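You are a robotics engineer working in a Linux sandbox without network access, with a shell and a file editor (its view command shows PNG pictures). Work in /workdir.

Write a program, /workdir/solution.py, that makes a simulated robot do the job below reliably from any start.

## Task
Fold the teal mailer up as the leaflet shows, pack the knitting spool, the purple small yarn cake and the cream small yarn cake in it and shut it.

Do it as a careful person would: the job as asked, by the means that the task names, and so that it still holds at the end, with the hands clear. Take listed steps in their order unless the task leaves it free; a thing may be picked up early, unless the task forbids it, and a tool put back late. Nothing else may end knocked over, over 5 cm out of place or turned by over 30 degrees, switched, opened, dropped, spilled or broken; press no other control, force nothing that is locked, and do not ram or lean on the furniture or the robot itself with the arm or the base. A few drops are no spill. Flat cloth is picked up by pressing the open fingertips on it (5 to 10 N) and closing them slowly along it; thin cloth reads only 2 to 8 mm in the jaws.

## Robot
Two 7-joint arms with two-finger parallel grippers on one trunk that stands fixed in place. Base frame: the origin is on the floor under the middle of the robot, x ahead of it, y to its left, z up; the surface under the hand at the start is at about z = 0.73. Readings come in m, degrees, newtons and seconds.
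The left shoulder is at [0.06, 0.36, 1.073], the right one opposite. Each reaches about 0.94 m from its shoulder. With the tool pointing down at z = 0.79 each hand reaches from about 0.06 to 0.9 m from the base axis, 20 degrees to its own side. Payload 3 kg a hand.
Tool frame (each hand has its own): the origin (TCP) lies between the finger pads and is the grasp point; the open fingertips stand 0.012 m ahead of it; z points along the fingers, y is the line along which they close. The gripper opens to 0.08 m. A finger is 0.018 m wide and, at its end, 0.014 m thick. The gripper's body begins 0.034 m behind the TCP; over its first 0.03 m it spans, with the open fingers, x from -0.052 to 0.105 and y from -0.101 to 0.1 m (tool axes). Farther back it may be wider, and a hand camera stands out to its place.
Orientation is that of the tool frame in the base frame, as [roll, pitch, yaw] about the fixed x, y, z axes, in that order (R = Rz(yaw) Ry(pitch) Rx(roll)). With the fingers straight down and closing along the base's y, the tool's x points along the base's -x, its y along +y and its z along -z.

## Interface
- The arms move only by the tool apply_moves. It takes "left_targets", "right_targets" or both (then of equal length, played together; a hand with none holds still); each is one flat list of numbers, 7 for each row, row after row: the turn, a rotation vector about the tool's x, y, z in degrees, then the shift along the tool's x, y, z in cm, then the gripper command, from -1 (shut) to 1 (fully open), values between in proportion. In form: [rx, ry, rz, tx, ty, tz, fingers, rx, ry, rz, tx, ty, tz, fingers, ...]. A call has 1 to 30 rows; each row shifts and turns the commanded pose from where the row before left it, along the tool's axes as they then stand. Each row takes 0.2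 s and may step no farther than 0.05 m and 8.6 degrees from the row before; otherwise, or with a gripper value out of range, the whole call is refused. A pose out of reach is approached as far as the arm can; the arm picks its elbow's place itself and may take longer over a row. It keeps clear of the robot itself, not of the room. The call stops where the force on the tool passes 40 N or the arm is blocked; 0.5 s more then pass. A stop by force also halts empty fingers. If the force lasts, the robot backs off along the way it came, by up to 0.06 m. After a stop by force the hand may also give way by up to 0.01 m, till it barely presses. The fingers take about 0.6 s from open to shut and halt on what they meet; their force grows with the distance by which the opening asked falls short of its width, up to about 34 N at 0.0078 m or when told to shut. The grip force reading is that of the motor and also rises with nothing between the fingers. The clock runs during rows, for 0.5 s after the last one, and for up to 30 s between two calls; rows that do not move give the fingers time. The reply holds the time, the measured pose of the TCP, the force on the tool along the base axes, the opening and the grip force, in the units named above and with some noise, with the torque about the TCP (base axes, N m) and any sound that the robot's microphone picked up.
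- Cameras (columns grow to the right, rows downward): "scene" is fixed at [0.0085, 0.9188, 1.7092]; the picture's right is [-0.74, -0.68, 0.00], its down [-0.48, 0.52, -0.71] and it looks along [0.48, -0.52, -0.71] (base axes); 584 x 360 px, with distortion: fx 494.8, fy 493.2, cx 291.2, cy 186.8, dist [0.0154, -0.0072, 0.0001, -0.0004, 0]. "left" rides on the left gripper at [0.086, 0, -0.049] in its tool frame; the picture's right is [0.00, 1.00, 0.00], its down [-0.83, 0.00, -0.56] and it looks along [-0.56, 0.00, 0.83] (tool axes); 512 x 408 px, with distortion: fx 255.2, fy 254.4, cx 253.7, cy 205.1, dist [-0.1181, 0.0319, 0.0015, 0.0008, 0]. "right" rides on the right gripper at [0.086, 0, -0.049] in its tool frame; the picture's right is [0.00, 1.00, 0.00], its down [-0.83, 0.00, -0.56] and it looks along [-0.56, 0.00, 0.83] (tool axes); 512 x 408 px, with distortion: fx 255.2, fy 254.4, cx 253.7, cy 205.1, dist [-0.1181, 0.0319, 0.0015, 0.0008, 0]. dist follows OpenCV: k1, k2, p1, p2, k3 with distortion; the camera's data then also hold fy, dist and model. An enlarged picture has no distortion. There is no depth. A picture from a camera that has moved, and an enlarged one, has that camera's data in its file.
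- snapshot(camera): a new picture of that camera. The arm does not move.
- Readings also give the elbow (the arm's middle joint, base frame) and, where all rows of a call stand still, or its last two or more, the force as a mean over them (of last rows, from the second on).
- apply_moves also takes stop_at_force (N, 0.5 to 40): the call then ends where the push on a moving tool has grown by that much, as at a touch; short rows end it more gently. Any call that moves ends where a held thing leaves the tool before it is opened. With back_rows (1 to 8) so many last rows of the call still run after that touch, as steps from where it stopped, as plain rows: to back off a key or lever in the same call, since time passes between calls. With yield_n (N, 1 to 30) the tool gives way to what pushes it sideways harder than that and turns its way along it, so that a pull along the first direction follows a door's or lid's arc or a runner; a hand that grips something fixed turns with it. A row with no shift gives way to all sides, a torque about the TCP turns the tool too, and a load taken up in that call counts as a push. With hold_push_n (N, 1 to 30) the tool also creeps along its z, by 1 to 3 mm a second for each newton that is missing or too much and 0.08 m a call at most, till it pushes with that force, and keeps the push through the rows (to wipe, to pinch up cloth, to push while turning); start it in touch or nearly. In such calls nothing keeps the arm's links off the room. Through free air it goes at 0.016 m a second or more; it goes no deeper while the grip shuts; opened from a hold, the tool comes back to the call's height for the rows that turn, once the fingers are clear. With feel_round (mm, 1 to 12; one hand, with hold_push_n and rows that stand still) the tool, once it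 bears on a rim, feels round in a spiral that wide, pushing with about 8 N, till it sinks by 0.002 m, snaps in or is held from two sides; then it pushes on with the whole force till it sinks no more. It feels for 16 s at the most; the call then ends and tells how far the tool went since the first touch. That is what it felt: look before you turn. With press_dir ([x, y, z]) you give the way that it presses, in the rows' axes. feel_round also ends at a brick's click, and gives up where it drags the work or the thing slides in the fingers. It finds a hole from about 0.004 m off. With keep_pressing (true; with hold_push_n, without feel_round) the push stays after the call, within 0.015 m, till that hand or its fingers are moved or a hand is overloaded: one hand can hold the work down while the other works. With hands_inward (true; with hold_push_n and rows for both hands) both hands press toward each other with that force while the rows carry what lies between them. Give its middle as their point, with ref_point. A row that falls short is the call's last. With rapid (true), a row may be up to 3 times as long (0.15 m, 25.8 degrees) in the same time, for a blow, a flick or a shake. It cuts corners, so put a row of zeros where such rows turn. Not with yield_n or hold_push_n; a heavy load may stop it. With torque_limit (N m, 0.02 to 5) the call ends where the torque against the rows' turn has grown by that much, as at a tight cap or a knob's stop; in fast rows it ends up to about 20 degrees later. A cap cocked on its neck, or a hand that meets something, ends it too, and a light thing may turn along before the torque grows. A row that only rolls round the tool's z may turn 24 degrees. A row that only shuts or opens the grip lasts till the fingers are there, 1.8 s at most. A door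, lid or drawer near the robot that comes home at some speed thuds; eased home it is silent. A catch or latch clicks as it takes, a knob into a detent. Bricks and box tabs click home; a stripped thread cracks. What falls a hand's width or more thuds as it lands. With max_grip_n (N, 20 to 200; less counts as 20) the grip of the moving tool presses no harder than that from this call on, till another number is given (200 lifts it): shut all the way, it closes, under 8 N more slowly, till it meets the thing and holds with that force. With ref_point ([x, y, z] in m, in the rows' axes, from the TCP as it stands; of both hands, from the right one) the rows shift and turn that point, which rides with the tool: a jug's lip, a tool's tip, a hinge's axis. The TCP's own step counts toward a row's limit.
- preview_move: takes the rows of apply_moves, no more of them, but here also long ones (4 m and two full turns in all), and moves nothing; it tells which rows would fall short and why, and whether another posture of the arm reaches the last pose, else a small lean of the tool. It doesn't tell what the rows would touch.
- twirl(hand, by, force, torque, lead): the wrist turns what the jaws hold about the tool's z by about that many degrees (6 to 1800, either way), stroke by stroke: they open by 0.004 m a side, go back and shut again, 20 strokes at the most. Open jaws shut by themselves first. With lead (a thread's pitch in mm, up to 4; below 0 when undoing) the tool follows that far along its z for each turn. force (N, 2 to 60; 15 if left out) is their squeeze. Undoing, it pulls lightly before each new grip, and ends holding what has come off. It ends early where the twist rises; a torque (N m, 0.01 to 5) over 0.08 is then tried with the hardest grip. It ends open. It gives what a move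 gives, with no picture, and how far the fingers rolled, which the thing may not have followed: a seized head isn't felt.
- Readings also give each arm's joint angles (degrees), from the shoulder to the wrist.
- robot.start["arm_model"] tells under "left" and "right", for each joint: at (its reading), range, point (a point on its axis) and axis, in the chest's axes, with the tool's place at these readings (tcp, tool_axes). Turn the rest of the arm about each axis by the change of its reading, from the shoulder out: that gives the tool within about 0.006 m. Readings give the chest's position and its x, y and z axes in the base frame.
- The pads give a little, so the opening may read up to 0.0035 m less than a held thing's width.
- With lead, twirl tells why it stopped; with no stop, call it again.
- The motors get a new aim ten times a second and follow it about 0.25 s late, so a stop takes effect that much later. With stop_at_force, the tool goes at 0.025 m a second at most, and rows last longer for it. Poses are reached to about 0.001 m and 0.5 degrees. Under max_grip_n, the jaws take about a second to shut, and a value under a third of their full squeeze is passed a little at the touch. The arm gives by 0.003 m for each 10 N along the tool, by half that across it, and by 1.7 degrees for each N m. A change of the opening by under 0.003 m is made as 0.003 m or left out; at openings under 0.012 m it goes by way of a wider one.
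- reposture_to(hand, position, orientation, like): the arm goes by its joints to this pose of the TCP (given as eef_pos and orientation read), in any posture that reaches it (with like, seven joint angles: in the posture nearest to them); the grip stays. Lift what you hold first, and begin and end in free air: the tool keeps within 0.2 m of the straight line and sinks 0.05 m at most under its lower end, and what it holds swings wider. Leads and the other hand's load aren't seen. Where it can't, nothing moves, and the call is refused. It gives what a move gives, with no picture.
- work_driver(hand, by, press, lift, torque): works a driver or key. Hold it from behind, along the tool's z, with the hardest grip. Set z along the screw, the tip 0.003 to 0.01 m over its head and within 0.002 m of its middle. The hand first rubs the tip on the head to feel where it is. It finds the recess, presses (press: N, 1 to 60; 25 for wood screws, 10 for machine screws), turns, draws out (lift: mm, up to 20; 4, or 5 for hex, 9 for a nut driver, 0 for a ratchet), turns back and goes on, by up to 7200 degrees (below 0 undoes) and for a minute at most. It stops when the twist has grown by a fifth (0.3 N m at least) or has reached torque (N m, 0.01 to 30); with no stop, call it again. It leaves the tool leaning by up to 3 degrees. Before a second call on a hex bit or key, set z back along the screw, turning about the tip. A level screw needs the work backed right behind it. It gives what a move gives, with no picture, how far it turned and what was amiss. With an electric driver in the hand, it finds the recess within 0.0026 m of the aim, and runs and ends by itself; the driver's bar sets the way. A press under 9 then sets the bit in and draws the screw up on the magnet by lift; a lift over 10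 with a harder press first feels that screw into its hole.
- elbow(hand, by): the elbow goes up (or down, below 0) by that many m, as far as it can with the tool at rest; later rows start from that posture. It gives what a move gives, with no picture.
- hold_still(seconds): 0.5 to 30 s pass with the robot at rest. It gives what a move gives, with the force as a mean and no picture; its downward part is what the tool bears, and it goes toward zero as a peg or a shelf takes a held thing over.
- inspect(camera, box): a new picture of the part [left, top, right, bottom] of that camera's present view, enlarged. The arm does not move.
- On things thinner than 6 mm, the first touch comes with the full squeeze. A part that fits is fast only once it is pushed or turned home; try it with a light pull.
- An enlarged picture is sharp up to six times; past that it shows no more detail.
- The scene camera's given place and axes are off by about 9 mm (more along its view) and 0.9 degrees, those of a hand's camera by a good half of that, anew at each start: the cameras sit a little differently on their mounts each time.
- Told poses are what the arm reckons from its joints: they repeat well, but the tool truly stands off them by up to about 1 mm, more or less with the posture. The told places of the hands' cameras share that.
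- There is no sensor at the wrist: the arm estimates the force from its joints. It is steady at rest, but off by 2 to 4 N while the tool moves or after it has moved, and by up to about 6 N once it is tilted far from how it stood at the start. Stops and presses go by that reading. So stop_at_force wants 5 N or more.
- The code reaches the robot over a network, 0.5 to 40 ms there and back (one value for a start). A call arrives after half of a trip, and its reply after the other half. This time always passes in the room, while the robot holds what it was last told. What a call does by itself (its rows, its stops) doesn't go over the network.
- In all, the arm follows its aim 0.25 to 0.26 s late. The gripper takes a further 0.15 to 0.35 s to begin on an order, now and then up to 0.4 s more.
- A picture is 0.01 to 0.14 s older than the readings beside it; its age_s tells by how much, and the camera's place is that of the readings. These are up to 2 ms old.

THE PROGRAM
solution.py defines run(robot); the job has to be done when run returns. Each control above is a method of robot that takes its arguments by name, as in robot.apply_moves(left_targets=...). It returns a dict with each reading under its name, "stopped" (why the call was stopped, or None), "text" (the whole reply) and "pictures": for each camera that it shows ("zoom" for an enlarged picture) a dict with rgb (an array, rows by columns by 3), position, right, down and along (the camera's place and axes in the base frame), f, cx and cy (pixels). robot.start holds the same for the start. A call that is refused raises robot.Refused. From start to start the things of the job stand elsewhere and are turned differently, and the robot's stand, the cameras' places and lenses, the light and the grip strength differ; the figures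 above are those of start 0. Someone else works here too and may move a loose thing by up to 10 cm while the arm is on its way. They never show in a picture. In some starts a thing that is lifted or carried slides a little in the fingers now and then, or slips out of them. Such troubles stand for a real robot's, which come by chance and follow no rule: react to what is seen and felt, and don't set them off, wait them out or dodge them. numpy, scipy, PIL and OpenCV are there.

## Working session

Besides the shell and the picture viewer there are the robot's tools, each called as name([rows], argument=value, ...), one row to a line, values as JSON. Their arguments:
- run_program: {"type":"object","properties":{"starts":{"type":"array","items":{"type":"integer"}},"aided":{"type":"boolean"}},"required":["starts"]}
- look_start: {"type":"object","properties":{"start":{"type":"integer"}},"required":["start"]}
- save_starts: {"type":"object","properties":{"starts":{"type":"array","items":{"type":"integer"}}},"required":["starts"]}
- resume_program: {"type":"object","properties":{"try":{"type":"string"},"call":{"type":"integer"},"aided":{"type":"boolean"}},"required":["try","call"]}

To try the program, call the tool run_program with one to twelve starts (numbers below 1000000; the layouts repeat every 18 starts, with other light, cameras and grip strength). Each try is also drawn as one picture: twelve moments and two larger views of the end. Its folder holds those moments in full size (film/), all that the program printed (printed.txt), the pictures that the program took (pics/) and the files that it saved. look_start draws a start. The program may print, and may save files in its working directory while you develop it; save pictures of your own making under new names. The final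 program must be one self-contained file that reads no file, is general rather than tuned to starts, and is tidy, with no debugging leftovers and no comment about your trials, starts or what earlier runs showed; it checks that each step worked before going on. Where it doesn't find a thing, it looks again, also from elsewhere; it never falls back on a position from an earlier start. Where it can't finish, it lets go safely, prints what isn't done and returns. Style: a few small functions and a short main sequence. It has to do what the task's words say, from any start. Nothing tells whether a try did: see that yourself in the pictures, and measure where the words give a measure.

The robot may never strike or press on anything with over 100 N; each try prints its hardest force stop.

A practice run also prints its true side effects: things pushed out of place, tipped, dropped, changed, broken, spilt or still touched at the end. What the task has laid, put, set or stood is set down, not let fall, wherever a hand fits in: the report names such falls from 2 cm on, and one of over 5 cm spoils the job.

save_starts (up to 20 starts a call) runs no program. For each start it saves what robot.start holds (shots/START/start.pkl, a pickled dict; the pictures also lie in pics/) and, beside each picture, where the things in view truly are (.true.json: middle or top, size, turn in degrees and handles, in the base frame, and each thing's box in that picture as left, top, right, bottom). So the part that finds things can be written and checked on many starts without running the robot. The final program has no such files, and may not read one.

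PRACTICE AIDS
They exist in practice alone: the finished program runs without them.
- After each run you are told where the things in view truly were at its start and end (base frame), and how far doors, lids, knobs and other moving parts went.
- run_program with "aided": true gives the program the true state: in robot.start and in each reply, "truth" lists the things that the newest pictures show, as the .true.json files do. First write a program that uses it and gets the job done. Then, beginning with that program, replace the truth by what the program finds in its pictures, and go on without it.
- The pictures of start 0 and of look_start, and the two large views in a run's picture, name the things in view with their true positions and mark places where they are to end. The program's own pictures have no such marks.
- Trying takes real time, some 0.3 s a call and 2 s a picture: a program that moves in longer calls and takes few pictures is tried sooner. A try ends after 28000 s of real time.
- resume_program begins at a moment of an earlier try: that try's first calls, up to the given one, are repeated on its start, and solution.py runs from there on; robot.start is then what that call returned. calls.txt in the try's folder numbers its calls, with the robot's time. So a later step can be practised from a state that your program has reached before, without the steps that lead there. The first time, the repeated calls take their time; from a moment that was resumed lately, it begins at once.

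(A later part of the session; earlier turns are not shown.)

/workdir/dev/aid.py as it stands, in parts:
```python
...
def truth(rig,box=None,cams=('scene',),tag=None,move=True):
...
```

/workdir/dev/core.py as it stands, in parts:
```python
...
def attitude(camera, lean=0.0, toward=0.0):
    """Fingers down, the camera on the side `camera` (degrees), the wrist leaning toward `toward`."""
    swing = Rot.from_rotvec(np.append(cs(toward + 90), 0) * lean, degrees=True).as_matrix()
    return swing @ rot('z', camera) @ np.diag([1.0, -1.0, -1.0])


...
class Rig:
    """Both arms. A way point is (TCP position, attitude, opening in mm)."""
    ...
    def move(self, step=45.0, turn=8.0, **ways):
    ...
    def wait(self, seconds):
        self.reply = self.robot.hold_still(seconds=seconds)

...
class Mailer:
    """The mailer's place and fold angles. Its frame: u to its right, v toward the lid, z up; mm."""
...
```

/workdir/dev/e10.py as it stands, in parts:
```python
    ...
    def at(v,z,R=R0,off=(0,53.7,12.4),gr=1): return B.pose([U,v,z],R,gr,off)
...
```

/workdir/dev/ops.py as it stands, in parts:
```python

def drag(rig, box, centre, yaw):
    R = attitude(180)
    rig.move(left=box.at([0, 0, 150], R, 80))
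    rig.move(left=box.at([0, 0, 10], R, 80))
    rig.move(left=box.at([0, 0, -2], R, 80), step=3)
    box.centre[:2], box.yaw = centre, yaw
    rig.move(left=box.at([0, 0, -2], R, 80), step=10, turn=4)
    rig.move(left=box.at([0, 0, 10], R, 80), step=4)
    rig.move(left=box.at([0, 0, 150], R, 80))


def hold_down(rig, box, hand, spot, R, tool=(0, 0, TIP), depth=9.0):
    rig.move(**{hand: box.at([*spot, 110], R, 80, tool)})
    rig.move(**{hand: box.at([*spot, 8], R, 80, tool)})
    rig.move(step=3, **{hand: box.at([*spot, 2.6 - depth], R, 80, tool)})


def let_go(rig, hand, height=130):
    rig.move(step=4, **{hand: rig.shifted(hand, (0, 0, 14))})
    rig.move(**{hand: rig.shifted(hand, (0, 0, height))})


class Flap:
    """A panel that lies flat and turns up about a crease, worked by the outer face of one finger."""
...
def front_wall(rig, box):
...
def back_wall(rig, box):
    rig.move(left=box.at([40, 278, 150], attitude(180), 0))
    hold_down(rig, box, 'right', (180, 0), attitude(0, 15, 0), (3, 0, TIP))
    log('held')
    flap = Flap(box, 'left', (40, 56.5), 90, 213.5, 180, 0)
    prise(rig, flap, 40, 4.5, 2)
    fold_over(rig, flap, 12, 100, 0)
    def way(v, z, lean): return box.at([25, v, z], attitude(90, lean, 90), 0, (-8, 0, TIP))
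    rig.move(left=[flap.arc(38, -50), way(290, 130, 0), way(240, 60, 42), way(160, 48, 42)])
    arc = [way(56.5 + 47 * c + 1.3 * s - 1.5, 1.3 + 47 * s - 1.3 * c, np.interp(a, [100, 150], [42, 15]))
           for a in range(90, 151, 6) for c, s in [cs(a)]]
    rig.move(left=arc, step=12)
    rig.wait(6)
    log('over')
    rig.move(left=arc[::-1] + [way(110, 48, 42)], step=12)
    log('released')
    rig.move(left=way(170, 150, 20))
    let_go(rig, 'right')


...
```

View /workdir/start0/pics/000_scene.png

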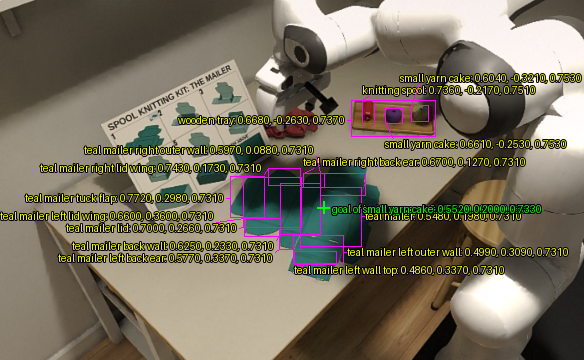

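View /workdir/v/blank.png

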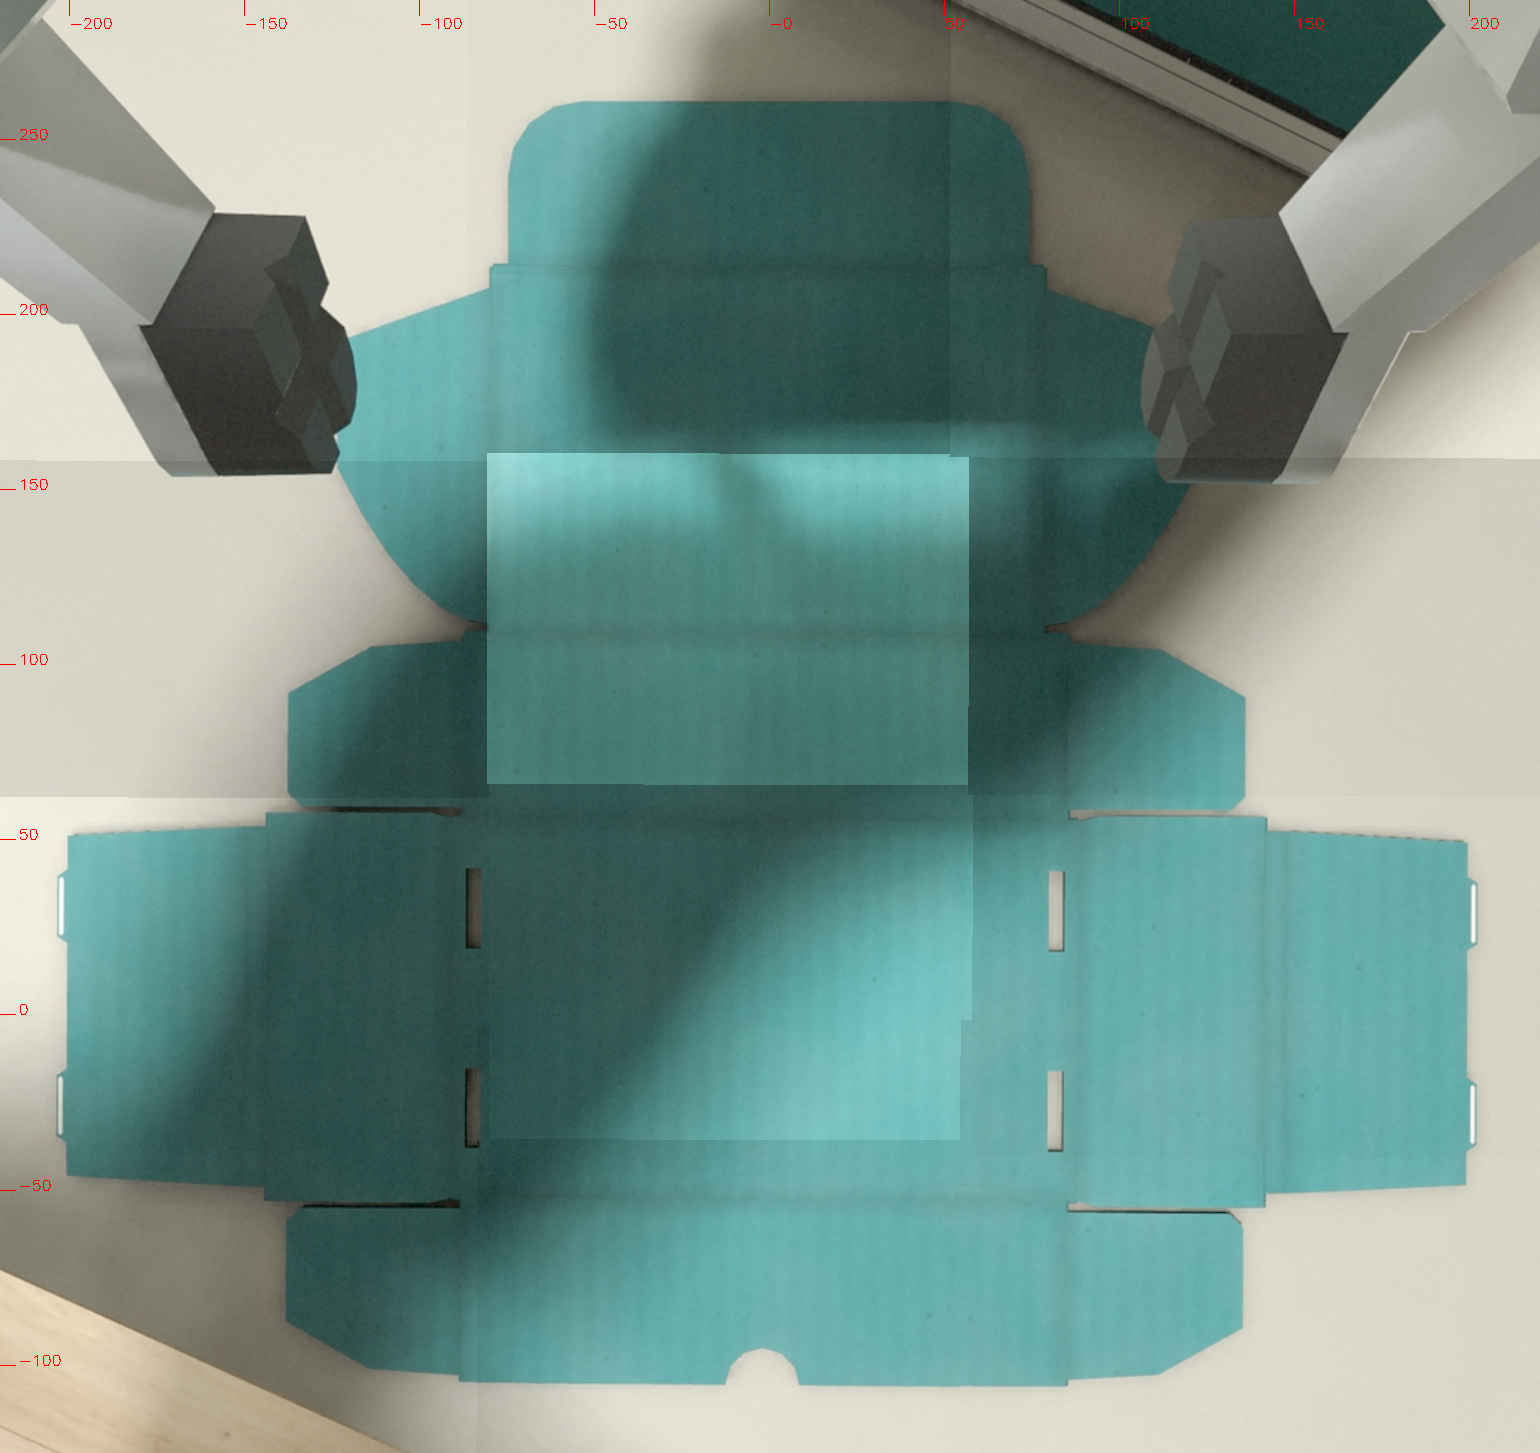

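View /workdir/v/layouts.png

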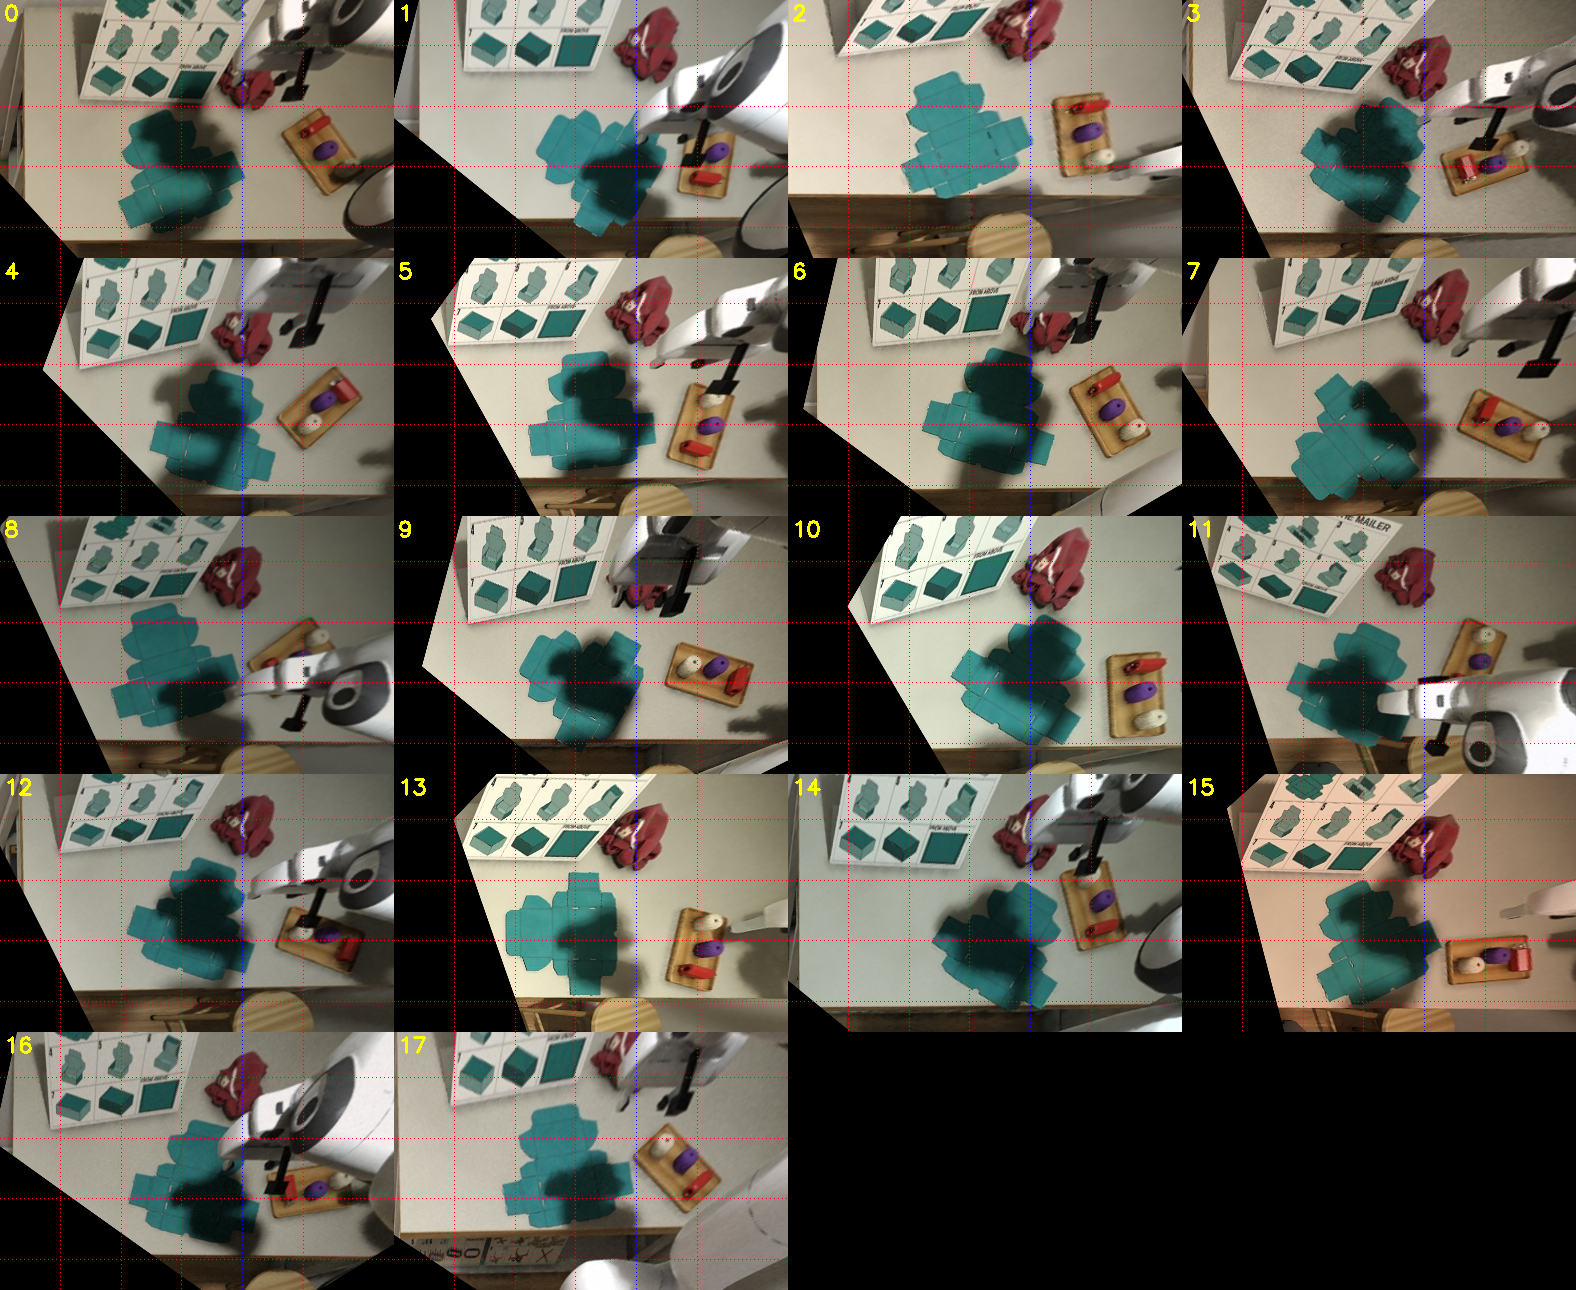

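```bash
cd /workdir; cat dev/layouts.py; cat shots/0/pics/000_scene.true.json | head -c 3000; echo; cat runs/020_start13/calls.txt | tail -5 | cut -c1-200
```

```text
import pickle,json,sys,numpy as np,cv2
exec(open('dev/lib0.py').read())
tiles=[]
xs=np.arange(1.15,0.30,-0.0033); ys=np.arange(0.80,-0.50,-0.0033)
X,Y=np.meshgrid(xs,ys,indexing='ij'); P=np.stack([X,Y,0*X+0.73],-1).reshape(-1,3)
for n in range(18):
    s=pickle.load(open(f'shots/{n}/start.pkl','rb')); pic=s['pictures']['scene']
    uv=project(pic,P).reshape(X.shape+(2,)).astype(np.float32)
    im=cv2.remap(np.ascontiguousarray(pic['rgb'][...,::-1]),uv[...,0],uv[...,1],cv2.INTER_LINEAR)
    for x in (0.4,0.6,0.8,1.0):
        r=int((1.15-x)/0.0033); im[r,::4]=(0,0,255)
    for y in (-0.2,0,0.2,0.4,0.6):
        c=int((0.8-y)/0.0033); im[::4,c]=(0,0,255) if y else (255,0,0)
    cv2.putText(im,str(n),(4,20),0,0.7,(0,255,255),2); tiles.append(im)
tiles+= [0*im]*2
cv2.imwrite('v/layouts.png',np.vstack([np.hstack(tiles[i:i+4]) for i in range(0,20,4)]))
{"time_s": 0.0, "things": [{"name": "teal mailer", "centre": [0.548, 0.198, 0.731], "size": [0.186, 0.113, 0.003], "yaw": -66.0, "tilt": 0, "foot_top_z": [0.73, 0.733], "box": [300, 187, 361, 246]}, {"name": "knitting spool", "centre": [0.736, -0.217, 0.751], "size": [0.092, 0.034, 0.034], "yaw": 124.0, "tilt": 0, "foot_top_z": [0.734, 0.768], "box": [362, 100, 374, 123]}, {"name": "teal mailer inside", "top": [0.552, 0.2, 0.733], "size": [0.142, 0.086], "yaw": -66.0}, {"name": "small yarn cake", "centre": [0.661, -0.253, 0.753], "size": [0.054, 0.054, 0.038], "yaw": -56.0, "tilt": 0, "foot_top_z": [0.734, 0.772], "box": [385, 108, 402, 123]}, {"name": "small yarn cake", "centre": [0.604, -0.321, 0.753], "size": [0.054, 0.054, 0.038], "yaw": -16.0, "tilt": 0, "foot_top_z":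 [0.734, 0.772], "box": [411, 105, 428, 121]}, {"name": "wooden tray", "centre": [0.668, -0.263, 0.737], "size": [0.15, 0.26, 0.014], "yaw": 124.0, "tilt": 0, "foot_top_z": [0.73, 0.744], "box": [351, 100, 435, 136]}, {"name": "teal mailer back wall", "centre": [0.625, 0.233, 0.731], "moves": "turns", "axis": [0.4, -0.91, 0.0], "pivot": [0.6, 0.221, 0.731], "now": -0.0, "shut_open": [90.0, 0.0], "box": [280, 183, 320, 234]}, {"name": "teal mailer lid", "centre": [0.7, 0.266, 0.731], "moves": "turns", "axis": [0.4, -0.91, 0.0], "pivot": [0.65, 0.244, 0.731], "now": -0.0, "shut_open": [90.0, 0.0], "box": [243, 177, 301, 227]}, {"name": "teal mailer left back ear", "centre": [0.577, 0.337, 0.731], "handles": [[0.566, 0.353, 0.731]], "moves": "turns", "axis": [0.91, 0.4, 0.0], "pivot": [0.589, 0.315, 0.731], "now": 0.0, "shut_open": [90.0, 0.0], "box": [279, 229, 300, 249]}, {"name": "teal mailer left lid wing", "centre": [0.66, 0.36, 0.731], "handles": [[0.664, 0.381, 0.731]], "moves": "turns", "axis": [0.91, 0.4, 0.0], "pivot": [0.665, 0.34, 0.731], "now": 0.0, "shut_open": [90.0, 0.0], "box": [244, 218, 280, 236]}, {"name": "teal mailer left outer wall", "centre": [0.499, 0.309, 0.731], "moves": "turns", "axis": [0.91, 0.4, 0.0], "pivot": [0.51, 0.284, 0.731], "now": -0.0, "shut_open": [90.0, 0.0], "box": [293, 235, 343, 263]}, {"name": "teal mailer right back ear", "centre": [0.67, 0.127, 0.731], "handles": [[0.674, 0.107, 0.731]], "moves": "turns", "axis": [-0.91, -0.4, 0.0], "pivot": [0.662, 0.151, 0.731], "now": 0.0, "shut_open": [90.0, 0.0], "box": [303, 173, 324, 187]}, {"name": "teal mailer right lid wing", "centre": [0.743, 0.173, 0.731], "handles": [[0.761, 0.161, 0.731]], "moves": "turns", "axis": [-0.91, -0.4, 0.0], "pivot": [0.732, 0.19, 0.731], "now": 0.0, "shut_open":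 [90.0, 0.0], "box": [268, 168, 300, 185]}, {"name": "teal mailer left wall top", "centre": [0.486, 0.337, 0.731], "moves": "turns", "axis": [0.91, 0.4, 0.0], "pivot": [0.488, 0.334, 0.731], "now": 0.0, "shut_open": [90.0, 0.0], "box": [294, 251, 336, 264]}, {"name": "teal mailer tuck flap", "centre": [0.772, 0.298, 0.731], "handles": [[0.787, 0.304, 0.731]], "moves": "turns", "axis": [0.4, -0.91, 0.0],
154 238.9 s snapshot
155 239.6 s apply_moves
156 240.7 s apply_moves
157 240.7 s snapshot
158 242.2 s apply_moves
```

```bash
cd /workdir; sed -i 's/prise(rig, flap, 40, 4.5, 2)/prise(rig, flap, 70, 4.5, 2)/; s/fold_over(rig, flap, 12, 100, 0)/fold_over(rig, flap, 18, 100, 0)/' dev/ops.py
cat > dev/mk.sh <<'E'
#!/bin/sh
cd /workdir; cat dev/core.py dev/aid.py dev/ops.py "$1" > solution.py; python -m py_compile solution.py
E
chmod +x dev/mk.sh
cat > dev/r1.py <<'E'
def run(robot):
    global log
    rig=Rig(robot); B=truth(rig,tag='start')
    def log(tag): truth(rig,B,tag=tag,move=False)
    drag(rig,B,(0.55,0.18),-45)
    truth(rig,B,tag='dragged')
    front_wall(rig,B); truth(rig,B,tag='front')
    back_wall(rig,B); truth(rig,B,tag='back')
E
dev/mk.sh dev/r1.py; cat > dev/t1.py <<'E'
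import sys,time; sys.path.insert(0,'dev'); from sim import Sim
for f in('core','aid','ops'): exec(open(f'dev/{f}.py').read())
s=Sim(film=0); rig=Rig(s); B=truth(rig); log=s.report
front_wall(rig,B); back_wall(rig,B)
E
time python dev/t1.py
```

```text
[held] t=5 [550.0, 180.0, 731.3, -45.0, 0.0]
      base|Ltip a:10.3 base|Ltip b:10.3 hands 1000 
[prised] t=16 front=63 [551.6, 181.4, 731.2, -44.4, 0.0]
      base|Ltip a:11.2 base|Ltip b:11.2 Rtip a|table:2.4 Rtip b|table:3.3 front|Rtip b:11.1 hands 40 left camera | right body
[released] t=18 front=22 [551.5, 181.4, 731.3, -44.4, 0.0]
      base|Ltip a:11.2 base|Ltip b:11.1 front|Rtip b:10.1 hands 40 left camera | right body
[over] t=29 front=143 Rfront ear=-5 Lfront ear=-5 [551.9, 181.5, 731.3, -44.2, 0.0]
      base|Ltip a:11.0 base|Ltip b:11.1 front|Rtip b:8.9 base|Rfront ear:20.8 base|Lfront ear:20.8 Rfront ear|Router:5.9 Lfront ear|Louter:5.9 hands 25 left camera | right body
[released] t=31 front=82 [551.8, 181.5, 731.3, -44.2, 0.0]
      base|Rfront ear:20.7 base|Lfront ear:20.7 base|Ltip a:10.7 base|Ltip b:10.8 front|Rtip b:8.0 Rfront ear|Router:5.9 Lfront ear|Louter:5.9 hands 26 left camera | right body
[held] t=42 front=77 [551.8, 181.4, 731.3, -44.2, 0.0]
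      base|Ltip a:10.3 base|Ltip b:10.3 Rinner|Rtip a:10.5 Rinner|Rtip b:11.8 hands 43 left camera | right body
[prised] t=58 front=75 back=2 [549.1, 177.7, 731.3, -43.2, 0.0]
      Rinner|Rtip a:10.5 Rinner|Rtip b:12.3 Ltip a|table:2.1 Ltip b|table:8.4 Ltip b|tuck flap:8.5 hands 1000 
[released] t=63 front=75 back=2 [549.1, 177.8, 731.3, -43.2, 0.0]
      Rinner|Rtip a:10.4 Rinner|Rtip b:11.9 hands 1000 
[over] t=67 front=75 back=2 [549.1, 177.8, 731.3, -43.2, 0.0]
      Rinner|Rtip a:10.4 Rinner|Rtip b:11.9 hands 1000 
[released] t=68 front=75 back=2 [549.1, 177.8, 731.3, -43.2, 0.0]
      Rinner|Rtip a:10.5 Rinner|Rtip b:11.9 hands 1000 
[over] t=84 front=75 back=2 [549.1, 177.8, 731.3, -43.2, 0.0]
      Rinner|Rtip a:10.5 Rinner|Rtip b:11.9 hands 17 left body | right box
[released] t=87 front=75 back=2 [549.1, 177.8, 731.3, -43.2, 0.0]
      Rinner|Rtip a:10.5 Rinner|Rtip b:11.9 hands 17 left body | right box
real	0m14.528s
user	0m14.463s
sys	0m0.095s
```

```bash
cd /workdir; cat > dev/r1.py <<'E'
def run(robot):
    global log
    rig=Rig(robot); B=truth(rig,tag='start')
    def log(tag): truth(rig,B,tag=tag,move=False)
    drag(rig,B,(0.55,0.18),-45)
    truth(rig,B,tag='dragged')
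    front_wall(rig,B); truth(rig,B,tag='front')
    box=B
    rig.move(left=box.at([40, 278, 150], attitude(180), 0))
    hold_down(rig, box, 'right', (180, 0), attitude(0, 15, 0), (3, 0, TIP))
    truth(rig,B,tag='held')
    flap = Flap(box, 'left', (40, 56.5), 90, 213.5, 180, 0); length=213.5
    rig.move(left=flap.at(length + 8, 6))
    rig.move(step=3, left=[flap.at(length + 4, -2.3), flap.at(length - 5, -2.3)]); log('pre'); print(err(rig,B,'left'))
    for a0 in range(0,70,10):
        rig.move(step=8,left=[flap.arc(a,5+5*a/70) for a in np.linspace(a0,a0+10,8)[1:]]); log(a0+10); print(err(rig,B,'left'))
    rig.move(step=20,left=[flap.arc(62,-2),flap.arc(50,-10),flap.arc(30,-20)]); log('rel')
E
dev/mk.sh dev/r1.py
```

```text
(no output)
```

run_program(starts=[0], aided=true)

```text
start 0: the program crashed; ended at 56 s after 35 calls; force stops 1, the hardest at 40 N; side effects: kit box right inner is still touched; picture: runs/021_start0/film.png
truly, at the start (base frame, m): teal mailer middle [0.548, 0.198, 0.731], turned -66.0 degrees; knitting spool middle [0.736, -0.217, 0.751], turned 124.0 degrees; teal mailer inside top [0.552, 0.2, 0.733], turned -66.0 degrees; small yarn cake middle [0.661, -0.253, 0.753], turned -56.0 degrees; small yarn cake middle [0.604, -0.321, 0.753], turned -16.0 degrees; wooden tray middle [0.668, -0.263, 0.737], turned 124.0 degrees; teal mailer back wall middle [0.625, 0.233, 0.731], turned to -0.0 degrees (shut 90.0, open 0.0); teal mailer lid middle [0.7, 0.266, 0.731], turned to -0.0 degrees (shut 90.0, open 0.0); teal mailer left back ear middle [0.577, 0.337, 0.731], turned to 0.0 degrees (shut 90.0, open 0.0); teal mailer left lid wing middle [0.66, 0.36, 0.731], turned to 0.0 degrees (shut 90.0,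 open 0.0); teal mailer left outer wall middle [0.499, 0.309, 0.731], turned to -0.0 degrees (shut 90.0, open 0.0); teal mailer right back ear middle [0.67, 0.127, 0.731], turned to 0.0 degrees (shut 90.0, open 0.0); teal mailer right lid wing middle [0.743, 0.173, 0.731], turned to 0.0 degrees (shut 90.0, open 0.0); teal mailer left wall top middle [0.486, 0.337, 0.731], turned to 0.0 degrees (shut 90.0, open 0.0); teal mailer tuck flap middle [0.772, 0.298, 0.731], turned to -0.0 degrees (shut 90.0, open 0.0); teal mailer right outer wall middle [0.597, 0.088, 0.731], turned to -0.0 degrees (shut 90.0, open 0.0)
truly, at the end (base frame, m): teal mailer middle [0.553, 0.188, 0.732], turned -63.0 degrees; knitting spool middle [0.736, -0.217, 0.751], turned 124.0 degrees; teal mailer inside top [0.556, 0.19, 0.733], turned -63.0 degrees; small yarn cake middle [0.604, -0.321, 0.753], turned -16.0 degrees; teal mailer right inner wall middle [0.637, 0.027, 0.731], turned to 0.1 degrees (shut 90.0, open 0.0); teal mailer right wall top middle [0.623, 0.054, 0.732], turned to -0.1 degrees (shut 90.0, open 0.0); teal mailer right outer wall middle [0.609, 0.081, 0.732], turned to 0.0 degrees (shut 90.0, open 0.0); teal mailer right front ear middle [0.552, 0.059, 0.757], turned to -0.5 degrees (shut 90.0, open 0.0); teal mailer tuck flap middle [0.77, 0.301, 0.732], turned to -0.0 degrees (shut 90.0, open 0.0); teal mailer right back ear middle [0.679, 0.125, 0.732], turned to 0.0 degrees (shut 90.0, open 0.0); kit box leaflet middle [0.946, 0.324, 0.863], turned -92.0 degrees; teal mailer lid middle [0.7, 0.265, 0.732], turned to 0.0 degrees (shut 90.0, open 0.0); teal mailer right lid wing middle [0.749, 0.175, 0.732], turned to 0.0 degrees (shut 90.0, open 0.0); teal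 mailer front wall middle [0.5, 0.161, 0.759], turned to 82.8 degrees (shut 90.0, open 0.0); teal mailer back wall middle [0.627, 0.227, 0.732], turned to 0.0 degrees (shut 90.0, open 0.0); teal mailer left lid wing middle [0.654, 0.356, 0.732], turned to 0.0 degrees (shut 90.0, open 0.0)
truly, parts that move: teal mailer back wall turns from 90 (shut) to 0 (open) degrees: -0 at the start, -0 to 0.1 on the way, 0 at the end; teal mailer lid turns from 90 (shut) to 0 (open) degrees: -0 at the start, -0 to -0 on the way, 0 at the end; teal mailer left back ear turns from 90 (shut) to 0 (open) degrees: 0 at the start, 0 to 0 on the way, 0 at the end; teal mailer left lid wing turns from 90 (shut) to 0 (open) degrees: 0 at the start, 0 to 0 on the way, 0 at the end; teal mailer left outer wall turns from 90 (shut) to 0 (open) degrees: -0 at the start, -0 to 0.1 on the way, 0 at the end; teal mailer right back ear turns from 90 (shut) to 0 (open) degrees: 0 at the start, 0 to 0 on the way, 0 at the end; teal mailer right lid wing turns from 90 (shut) to 0 (open) degrees: 0 at the start, 0 to 0 on the way, 0 at the end; teal mailer left wall top turns from 90 (shut) to 0 (open) degrees: 0 at the start, 0 to 0 on the way, -0 at the end
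>> start t 0.0 ([0.548, 0.198, 0.731], -66.3, 0)  F [0. 0. 0.] [0. 0. 0.] w 79.9 79.9
>> dragged t 9.2 ([0.55, 0.187, 0.732], -63.2, 0)  F [-1.1  2.1 -0.1] [0.1 2.2 0.5] w 79.9 79.9
>> held t 14.9 ([0.55, 0.187, 0.731], -63.2, 0)  F [-4.5 -6.  28. ] [ 0.3  1.5 -0.4] w 79.9 79.9
>> prised t 25.1 ([0.554, 0.188, 0.731], -63.2, 0) fw=64.0 F [-3.7 -0.6 23.7] [ 4.3 -7.   8. ] w 79.9 78.8
>> released t 27.4 ([0.554, 0.188, 0.731], -63.2, 0) fw=29.0 F [-3.9 -1.  24.1] [ 0.7  1.  -1.1] w 79.9 79.9
>> over t 39.0 ([0.554, 0.188, 0.731], -63.2, 0) fw=141.7 lfe=-14.5 rfe=-14.5 F [-3.5 -0.5 23.6] [-1.4 -2.9  8. ] w 79.9 79.7
>> released t 41.4 ([0.554, 0.188, 0.731], -63.2, 0) fw=82.8 F [-3.9 -0.7 24.1] [-0.6  0.4  0.6] w 79.9 79.9
>> front t 45.4 ([0.552, 0.188, 0.732], -62.7, 0) fw=82.8 F [-0.3  0.7  1. ] [1.  0.5 0.9] w 79.9 79.9
>> held t 54.4 ([0.552, 0.188, 0.732], -62.7, 0) fw=82.8 F [-2.1  0.4  1.2] [ 0.9 -6.5 21.8] w 0.0 79.9
Traceback (most recent call last):
  File "solution.py", line 254, in run
    rig.move(left=flap.at(length + 8, 6))
    ~~~~~~~~^^^^^^^^^^^^^^^^^^^^^^^^^^^^^
  File "solution.py", line 84, in move
    raise Trouble(self.reply['stopped'] or short[0])
<run_path>.Trouble: stopped in row 4 (left hand): the force on the tool passed its limit at 40 N (the readings are from after the stop); the commanded pose is now the measured one
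```

View /workdir/runs/021_start0/film.png

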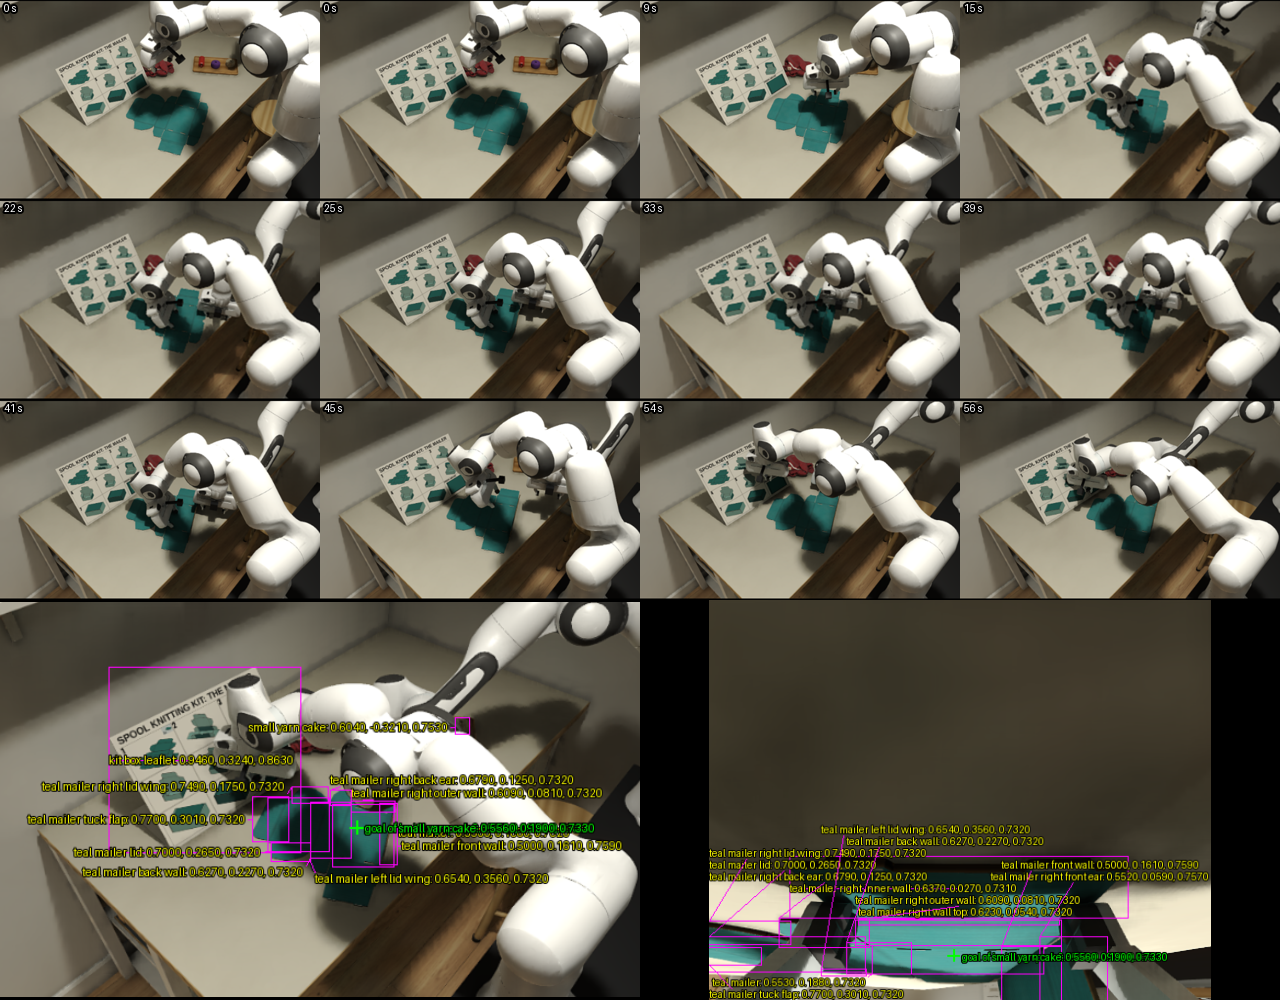

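```bash
cd /workdir; python - <<'E'
s=open('dev/ops.py').read()
a=s.index('def drag'); b=s.index('def hold_down')
s=s[:a]+'''def drag(rig, box, centre, yaw):
    R, spot = attitude(180), (-120, 0)
    hold_down(rig, box, 'left', spot, R, depth=4.5)
    start, goal = np.append(box.centre[:2], box.yaw), np.append(centre, yaw)
    way = []
    for x, y, turn in np.linspace(start, goal, int(abs(goal - start)[2] / 4) + 2):
        box.centre[:2], box.yaw = (x, y), turn
        way.append(box.at([*spot, -1.9], R, 80))
    rig.move(left=way, step=12)
    let_go(rig, 'left')


'''+s[b:]
open('dev/ops.py','w').write(s)
E
sed -i 's/(0.55,0.18)/(0.505,0.18)/' dev/r1.py; dev/mk.sh dev/r1.py
```

```text
(no output)
```

run_program(starts=[0], aided=true)

```text
start 0: the program ran to its end; ended at 75 s after 53 calls; force stops 0; side effects: kit box right inner is still touched; picture: runs/022_start0/film.png
truly, at the start (base frame, m): teal mailer middle [0.548, 0.198, 0.731], turned -66.0 degrees; knitting spool middle [0.736, -0.217, 0.751], turned 124.0 degrees; teal mailer inside top [0.552, 0.2, 0.733], turned -66.0 degrees; small yarn cake middle [0.661, -0.253, 0.753], turned -56.0 degrees; small yarn cake middle [0.604, -0.321, 0.753], turned -16.0 degrees; wooden tray middle [0.668, -0.263, 0.737], turned 124.0 degrees; teal mailer back wall middle [0.625, 0.233, 0.731], turned to -0.0 degrees (shut 90.0, open 0.0); teal mailer lid middle [0.7, 0.266, 0.731], turned to -0.0 degrees (shut 90.0, open 0.0); teal mailer left back ear middle [0.577, 0.337, 0.731], turned to 0.0 degrees (shut 90.0, open 0.0); teal mailer left lid wing middle [0.66, 0.36, 0.731], turned to 0.0 degrees (shut 90.0, open 0.0); teal mailer left outer wall middle [0.499, 0.309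, 0.731], turned to -0.0 degrees (shut 90.0, open 0.0); teal mailer right back ear middle [0.67, 0.127, 0.731], turned to 0.0 degrees (shut 90.0, open 0.0); teal mailer right lid wing middle [0.743, 0.173, 0.731], turned to 0.0 degrees (shut 90.0, open 0.0); teal mailer left wall top middle [0.486, 0.337, 0.731], turned to 0.0 degrees (shut 90.0, open 0.0); teal mailer tuck flap middle [0.772, 0.298, 0.731], turned to -0.0 degrees (shut 90.0, open 0.0); teal mailer right outer wall middle [0.597, 0.088, 0.731], turned to -0.0 degrees (shut 90.0, open 0.0)
truly, at the end (base frame, m): teal mailer middle [0.521, 0.192, 0.733], turned -47.0 degrees; knitting spool middle [0.736, -0.217, 0.751], turned 124.0 degrees; teal mailer inside top [0.524, 0.195, 0.734], turned -47.0 degrees; teal mailer right inner wall middle [0.646, 0.06, 0.731], turned to 0.7 degrees (shut 90.0, open 0.0); teal mailer right wall top middle [0.625, 0.082, 0.732], turned to 0.6 degrees (shut 90.0, open 0.0); teal mailer right outer wall middle [0.604, 0.104, 0.732], turned to -1.4 degrees (shut 90.0, open 0.0); teal mailer right front ear middle [0.556, 0.067, 0.759], turned to -0.8 degrees (shut 90.0, open 0.0); teal mailer right back ear middle [0.66, 0.166, 0.733], turned to 1.1 degrees (shut 90.0, open 0.0); teal mailer tuck flap middle [0.698, 0.36, 0.743], turned to 0.6 degrees (shut 90.0, open 0.0); teal mailer lid middle [0.641, 0.306, 0.736], turned to 6.3 degrees (shut 90.0, open 0.0); teal mailer right lid wing middle [0.712, 0.233, 0.736], turned to 0.0 degrees (shut 90.0, open 0.0); teal mailer front wall middle [0.477, 0.151, 0.76], turned to 82.9 degrees (shut 90.0, open 0.0); kit box leaflet middle [0.942, 0.324, 0.863], turned -92.0 degrees; teal mailer back wall middle [0.582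, 0.25, 0.732], turned to -1.4 degrees (shut 90.0, open 0.0); teal mailer left lid wing middle [0.572, 0.381, 0.736], turned to -0.0 degrees (shut 90.0, open 0.0); red jumper middle [0.916, -0.007, 0.754], its own corners (two of the hem, then the upper outer ends) [[0.929, 0.09, 0.735], [1.004, -0.093, 0.733], [0.941, -0.049, 0.738], [0.861, -0.012, 0.733]], the middle of its top edge [0.982, 0.017, 0.731], 20% lying open
truly, parts that move: teal mailer back wall turns from 90 (shut) to 0 (open) degrees: -0 at the start, -1.5 to 12.6 on the way, -1.4 at the end; teal mailer lid turns from 90 (shut) to 0 (open) degrees: -0 at the start, -0 to 21.2 on the way, 6.3 at the end; teal mailer left back ear turns from 90 (shut) to 0 (open) degrees: 0 at the start, 0 to 0 on the way, 0 at the end; teal mailer left lid wing turns from 90 (shut) to 0 (open) degrees: 0 at the start, 0 to 0 on the way, -0 at the end; teal mailer left outer wall turns from 90 (shut) to 0 (open) degrees: -0 at the start, -0 to -0 on the way, 0 at the end; teal mailer right back ear turns from 90 (shut) to 0 (open) degrees: 0 at the start, 0 to 1.1 on the way, 1.1 at the end; teal mailer right lid wing turns from 90 (shut) to 0 (open) degrees: 0 at the start, 0 to 0 on the way, 0 at the end; teal mailer left wall top turns from 90 (shut) to 0 (open) degrees: 0 at the start, 0 to 0.1 on the way, 0.1 at the end
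>> start t 0.0 ([0.548, 0.198, 0.731], -66.3, 0)  F [0. 0. 0.] [0. 0. 0.] w 79.9 79.9
>> dragged t 10.4 ([0.518, 0.191, 0.732], -47.4, 0)  F [-1.3  1.2 -0.5] [-0.5  1.1  1. ] w 79.9 79.9
>> held t 16.4 ([0.518, 0.191, 0.731], -47.4, 0)  F [-10.5  -5.7  30.3] [1.  0.6 0.6] w 79.9 79.9
>> prised t 26.9 ([0.521, 0.193, 0.731], -47.4, 0) fw=64.3 F [-5.  -2.9 26.5] [ 3.1 -7.1  7. ] w 79.9 79.0
>> released t 29.3 ([0.521, 0.193, 0.731], -47.4, 0) fw=29.3 F [-5.7 -3.1 27.5] [0.7 1.3 0.4] w 79.9 79.9
>> over t 40.9 ([0.521, 0.193, 0.731], -47.4, 0) fw=141.8 lfe=-14.8 rfe=-14.8 F [-4.6 -2.8 26.8] [-0.4 -3.8  7.6] w 79.9 79.7
>> released t 43.3 ([0.522, 0.193, 0.731], -47.4, 0) fw=82.9 F [-5.3 -2.8 26.5] [-0.6 -0.1 -0.2] w 79.9 79.9
>> front t 47.8 ([0.52, 0.192, 0.732], -47.0, 0) fw=82.9 F [-1.1  0.3 -1.7] [0.5 1.1 0.8] w 79.9 79.9
>> held t 56.1 ([0.521, 0.193, 0.732], -47.0, 0) fw=82.9 F [ 0.6  0.  -1.1] [ 0.2 -5.1 17. ] w 0.0 79.9
>> pre t 59.4 ([0.52, 0.192, 0.732], -47.0, 0) fw=82.9 F [-2.7  9.4 -0.5] [ 0.7 -5.1 17.1] w 0.0 79.9
[-1.9  2.8  1.1]
>> 10 t 61.3 ([0.52, 0.192, 0.732], -47.0, 0) fw=82.9 lid=6.4 tf=1.1 F [-4.   8.4 -1.9] [ 0.7 -5.  16.6] w 0.0 79.9
[-2.2  2.6  1. ]
>> 20 t 63.3 ([0.52, 0.191, 0.732], -47.0, 0) fw=82.9 lid=12.4 tf=3.9 F [-3.5  8.2  1.6] [ 0.8 -5.4 16.8] w 0.0 79.9
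[-2.2  2.6  0.8]
>> 30 t 65.2 ([0.52, 0.191, 0.732], -47.0, 0) bw=12.6 fw=82.9 lid=21.2 tf=5.4 F [-5.2  6.3  0.8] [ 0.9 -4.6 16.4] w 0.0 79.9
[-1.4  1.6  1.1]
>> 40 t 67.2 ([0.52, 0.192, 0.733], -47.0, 0) bw=-1.5 fw=82.9 lid=6.3 rbe=1.1 row=-1.4 F [-1.2 -0.1 -0.9] [ 0.4 -4.  16.7] w 0.0 79.9
[-0.1 -0.8  0.3]
>> 50 t 69.2 ([0.521, 0.192, 0.733], -47.0, 0) bw=-1.5 fw=82.9 lid=6.3 rbe=1.1 row=-1.4 F [-2.5  1.3  0.2] [ 0.6 -3.8 16.3] w 0.0 79.9
[-0.4 -0.8  0.1]
>> 60 t 71.1 ([0.521, 0.192, 0.733], -47.0, 0) bw=-1.5 fw=82.9 lid=6.3 rbe=1.1 row=-1.4 F [-0.1  0.5  0.3] [ 0.4 -3.9 16.3] w 0.0 79.9
[-0.  -0.7  0.5]
>> 70 t 73.1 ([0.521, 0.192, 0.733], -47.0, 0) bw=-1.5 fw=82.9 lid=6.3 rbe=1.1 row=-1.4 F [0.3 0.9 0.4] [ 0.3 -3.7 16.8] w 0.0 79.9
[-0.1 -1.1  0.2]
>> rel t 75.4 ([0.521, 0.192, 0.733], -47.0, 0) bw=-1.4 fw=82.9 lid=6.3 rbe=1.1 row=-1.4 F [-2.1  0.6 -0.4] [ 0.5 -5.6 18. ] w 0.0 79.9
```

```bash
cd /workdir; tail -3 runs/022_start0/calls.txt; cat > dev/r1.py <<'E'
def run(robot):
    global log
    rig=Rig(robot); B=box=Mailer((0.521,0.192),-47)
    def log(tag): truth(rig,B,tag=tag,move=False)
    rig.aim['right']=box.at([180,0,-6.4],attitude(0,15,0),80,(3,0,TIP))
    flap = Flap(box, 'left', (40, 56.5), 90, 213.5, 180, 0); length=213.5
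    rig.move(left=[flap.at(length+12,60),flap.at(length+12,6)])
    rig.move(step=3, left=[flap.at(length + 4, 0), flap.at(length - 3, 0)]); log('pre'); print(err(rig,B,'left'))
    for a0,a1 in ((3,20),(20,40),(40,60),(60,80),(80,100)):
        rig.move(step=20,left=[flap.arc(a,np.interp(a,[0,40,100],[3,5,5]),12) for a in np.linspace(a0,a1,6)[1:]]); log(a1); print(err(rig,B,'left'))
    rig.move(step=40,left=[flap.arc(a,-3,12) for a in range(92,35,-8)]); log('rel')
    def way(v, z, lean): return box.at([0, v, z], attitude(90, lean, 90), 0, (-8, 0, TIP))
    rig.move(left=[flap.arc(36, -50), way(270, 120, 0), way(230, 70, 30), way(190,55,42), way(140, 44, 42)]); log('behind')
    arc = [way(56.5 + 47 * c + 1.3 * s - 1.5, 1.3 + 47 * s - 1.3 * c, np.interp(a, [100, 150], [42, 15]))
           for a in range(78, 151, 6) for c, s in [cs(a)]]
    rig.move(left=arc, step=12)
    rig.wait(6)
    log('over'); print(err(rig,B,'left'))
    rig.move(left=arc[::-1] + [way(110, 48, 42)], step=12)
    log('released')
    rig.move(left=way(190, 150, 20))
    let_go(rig, 'right'); log('end')
E
dev/mk.sh dev/r1.py
```

```text
51 73.1 s snapshot
52 75.4 s apply_moves
53 75.4 s snapshot
```

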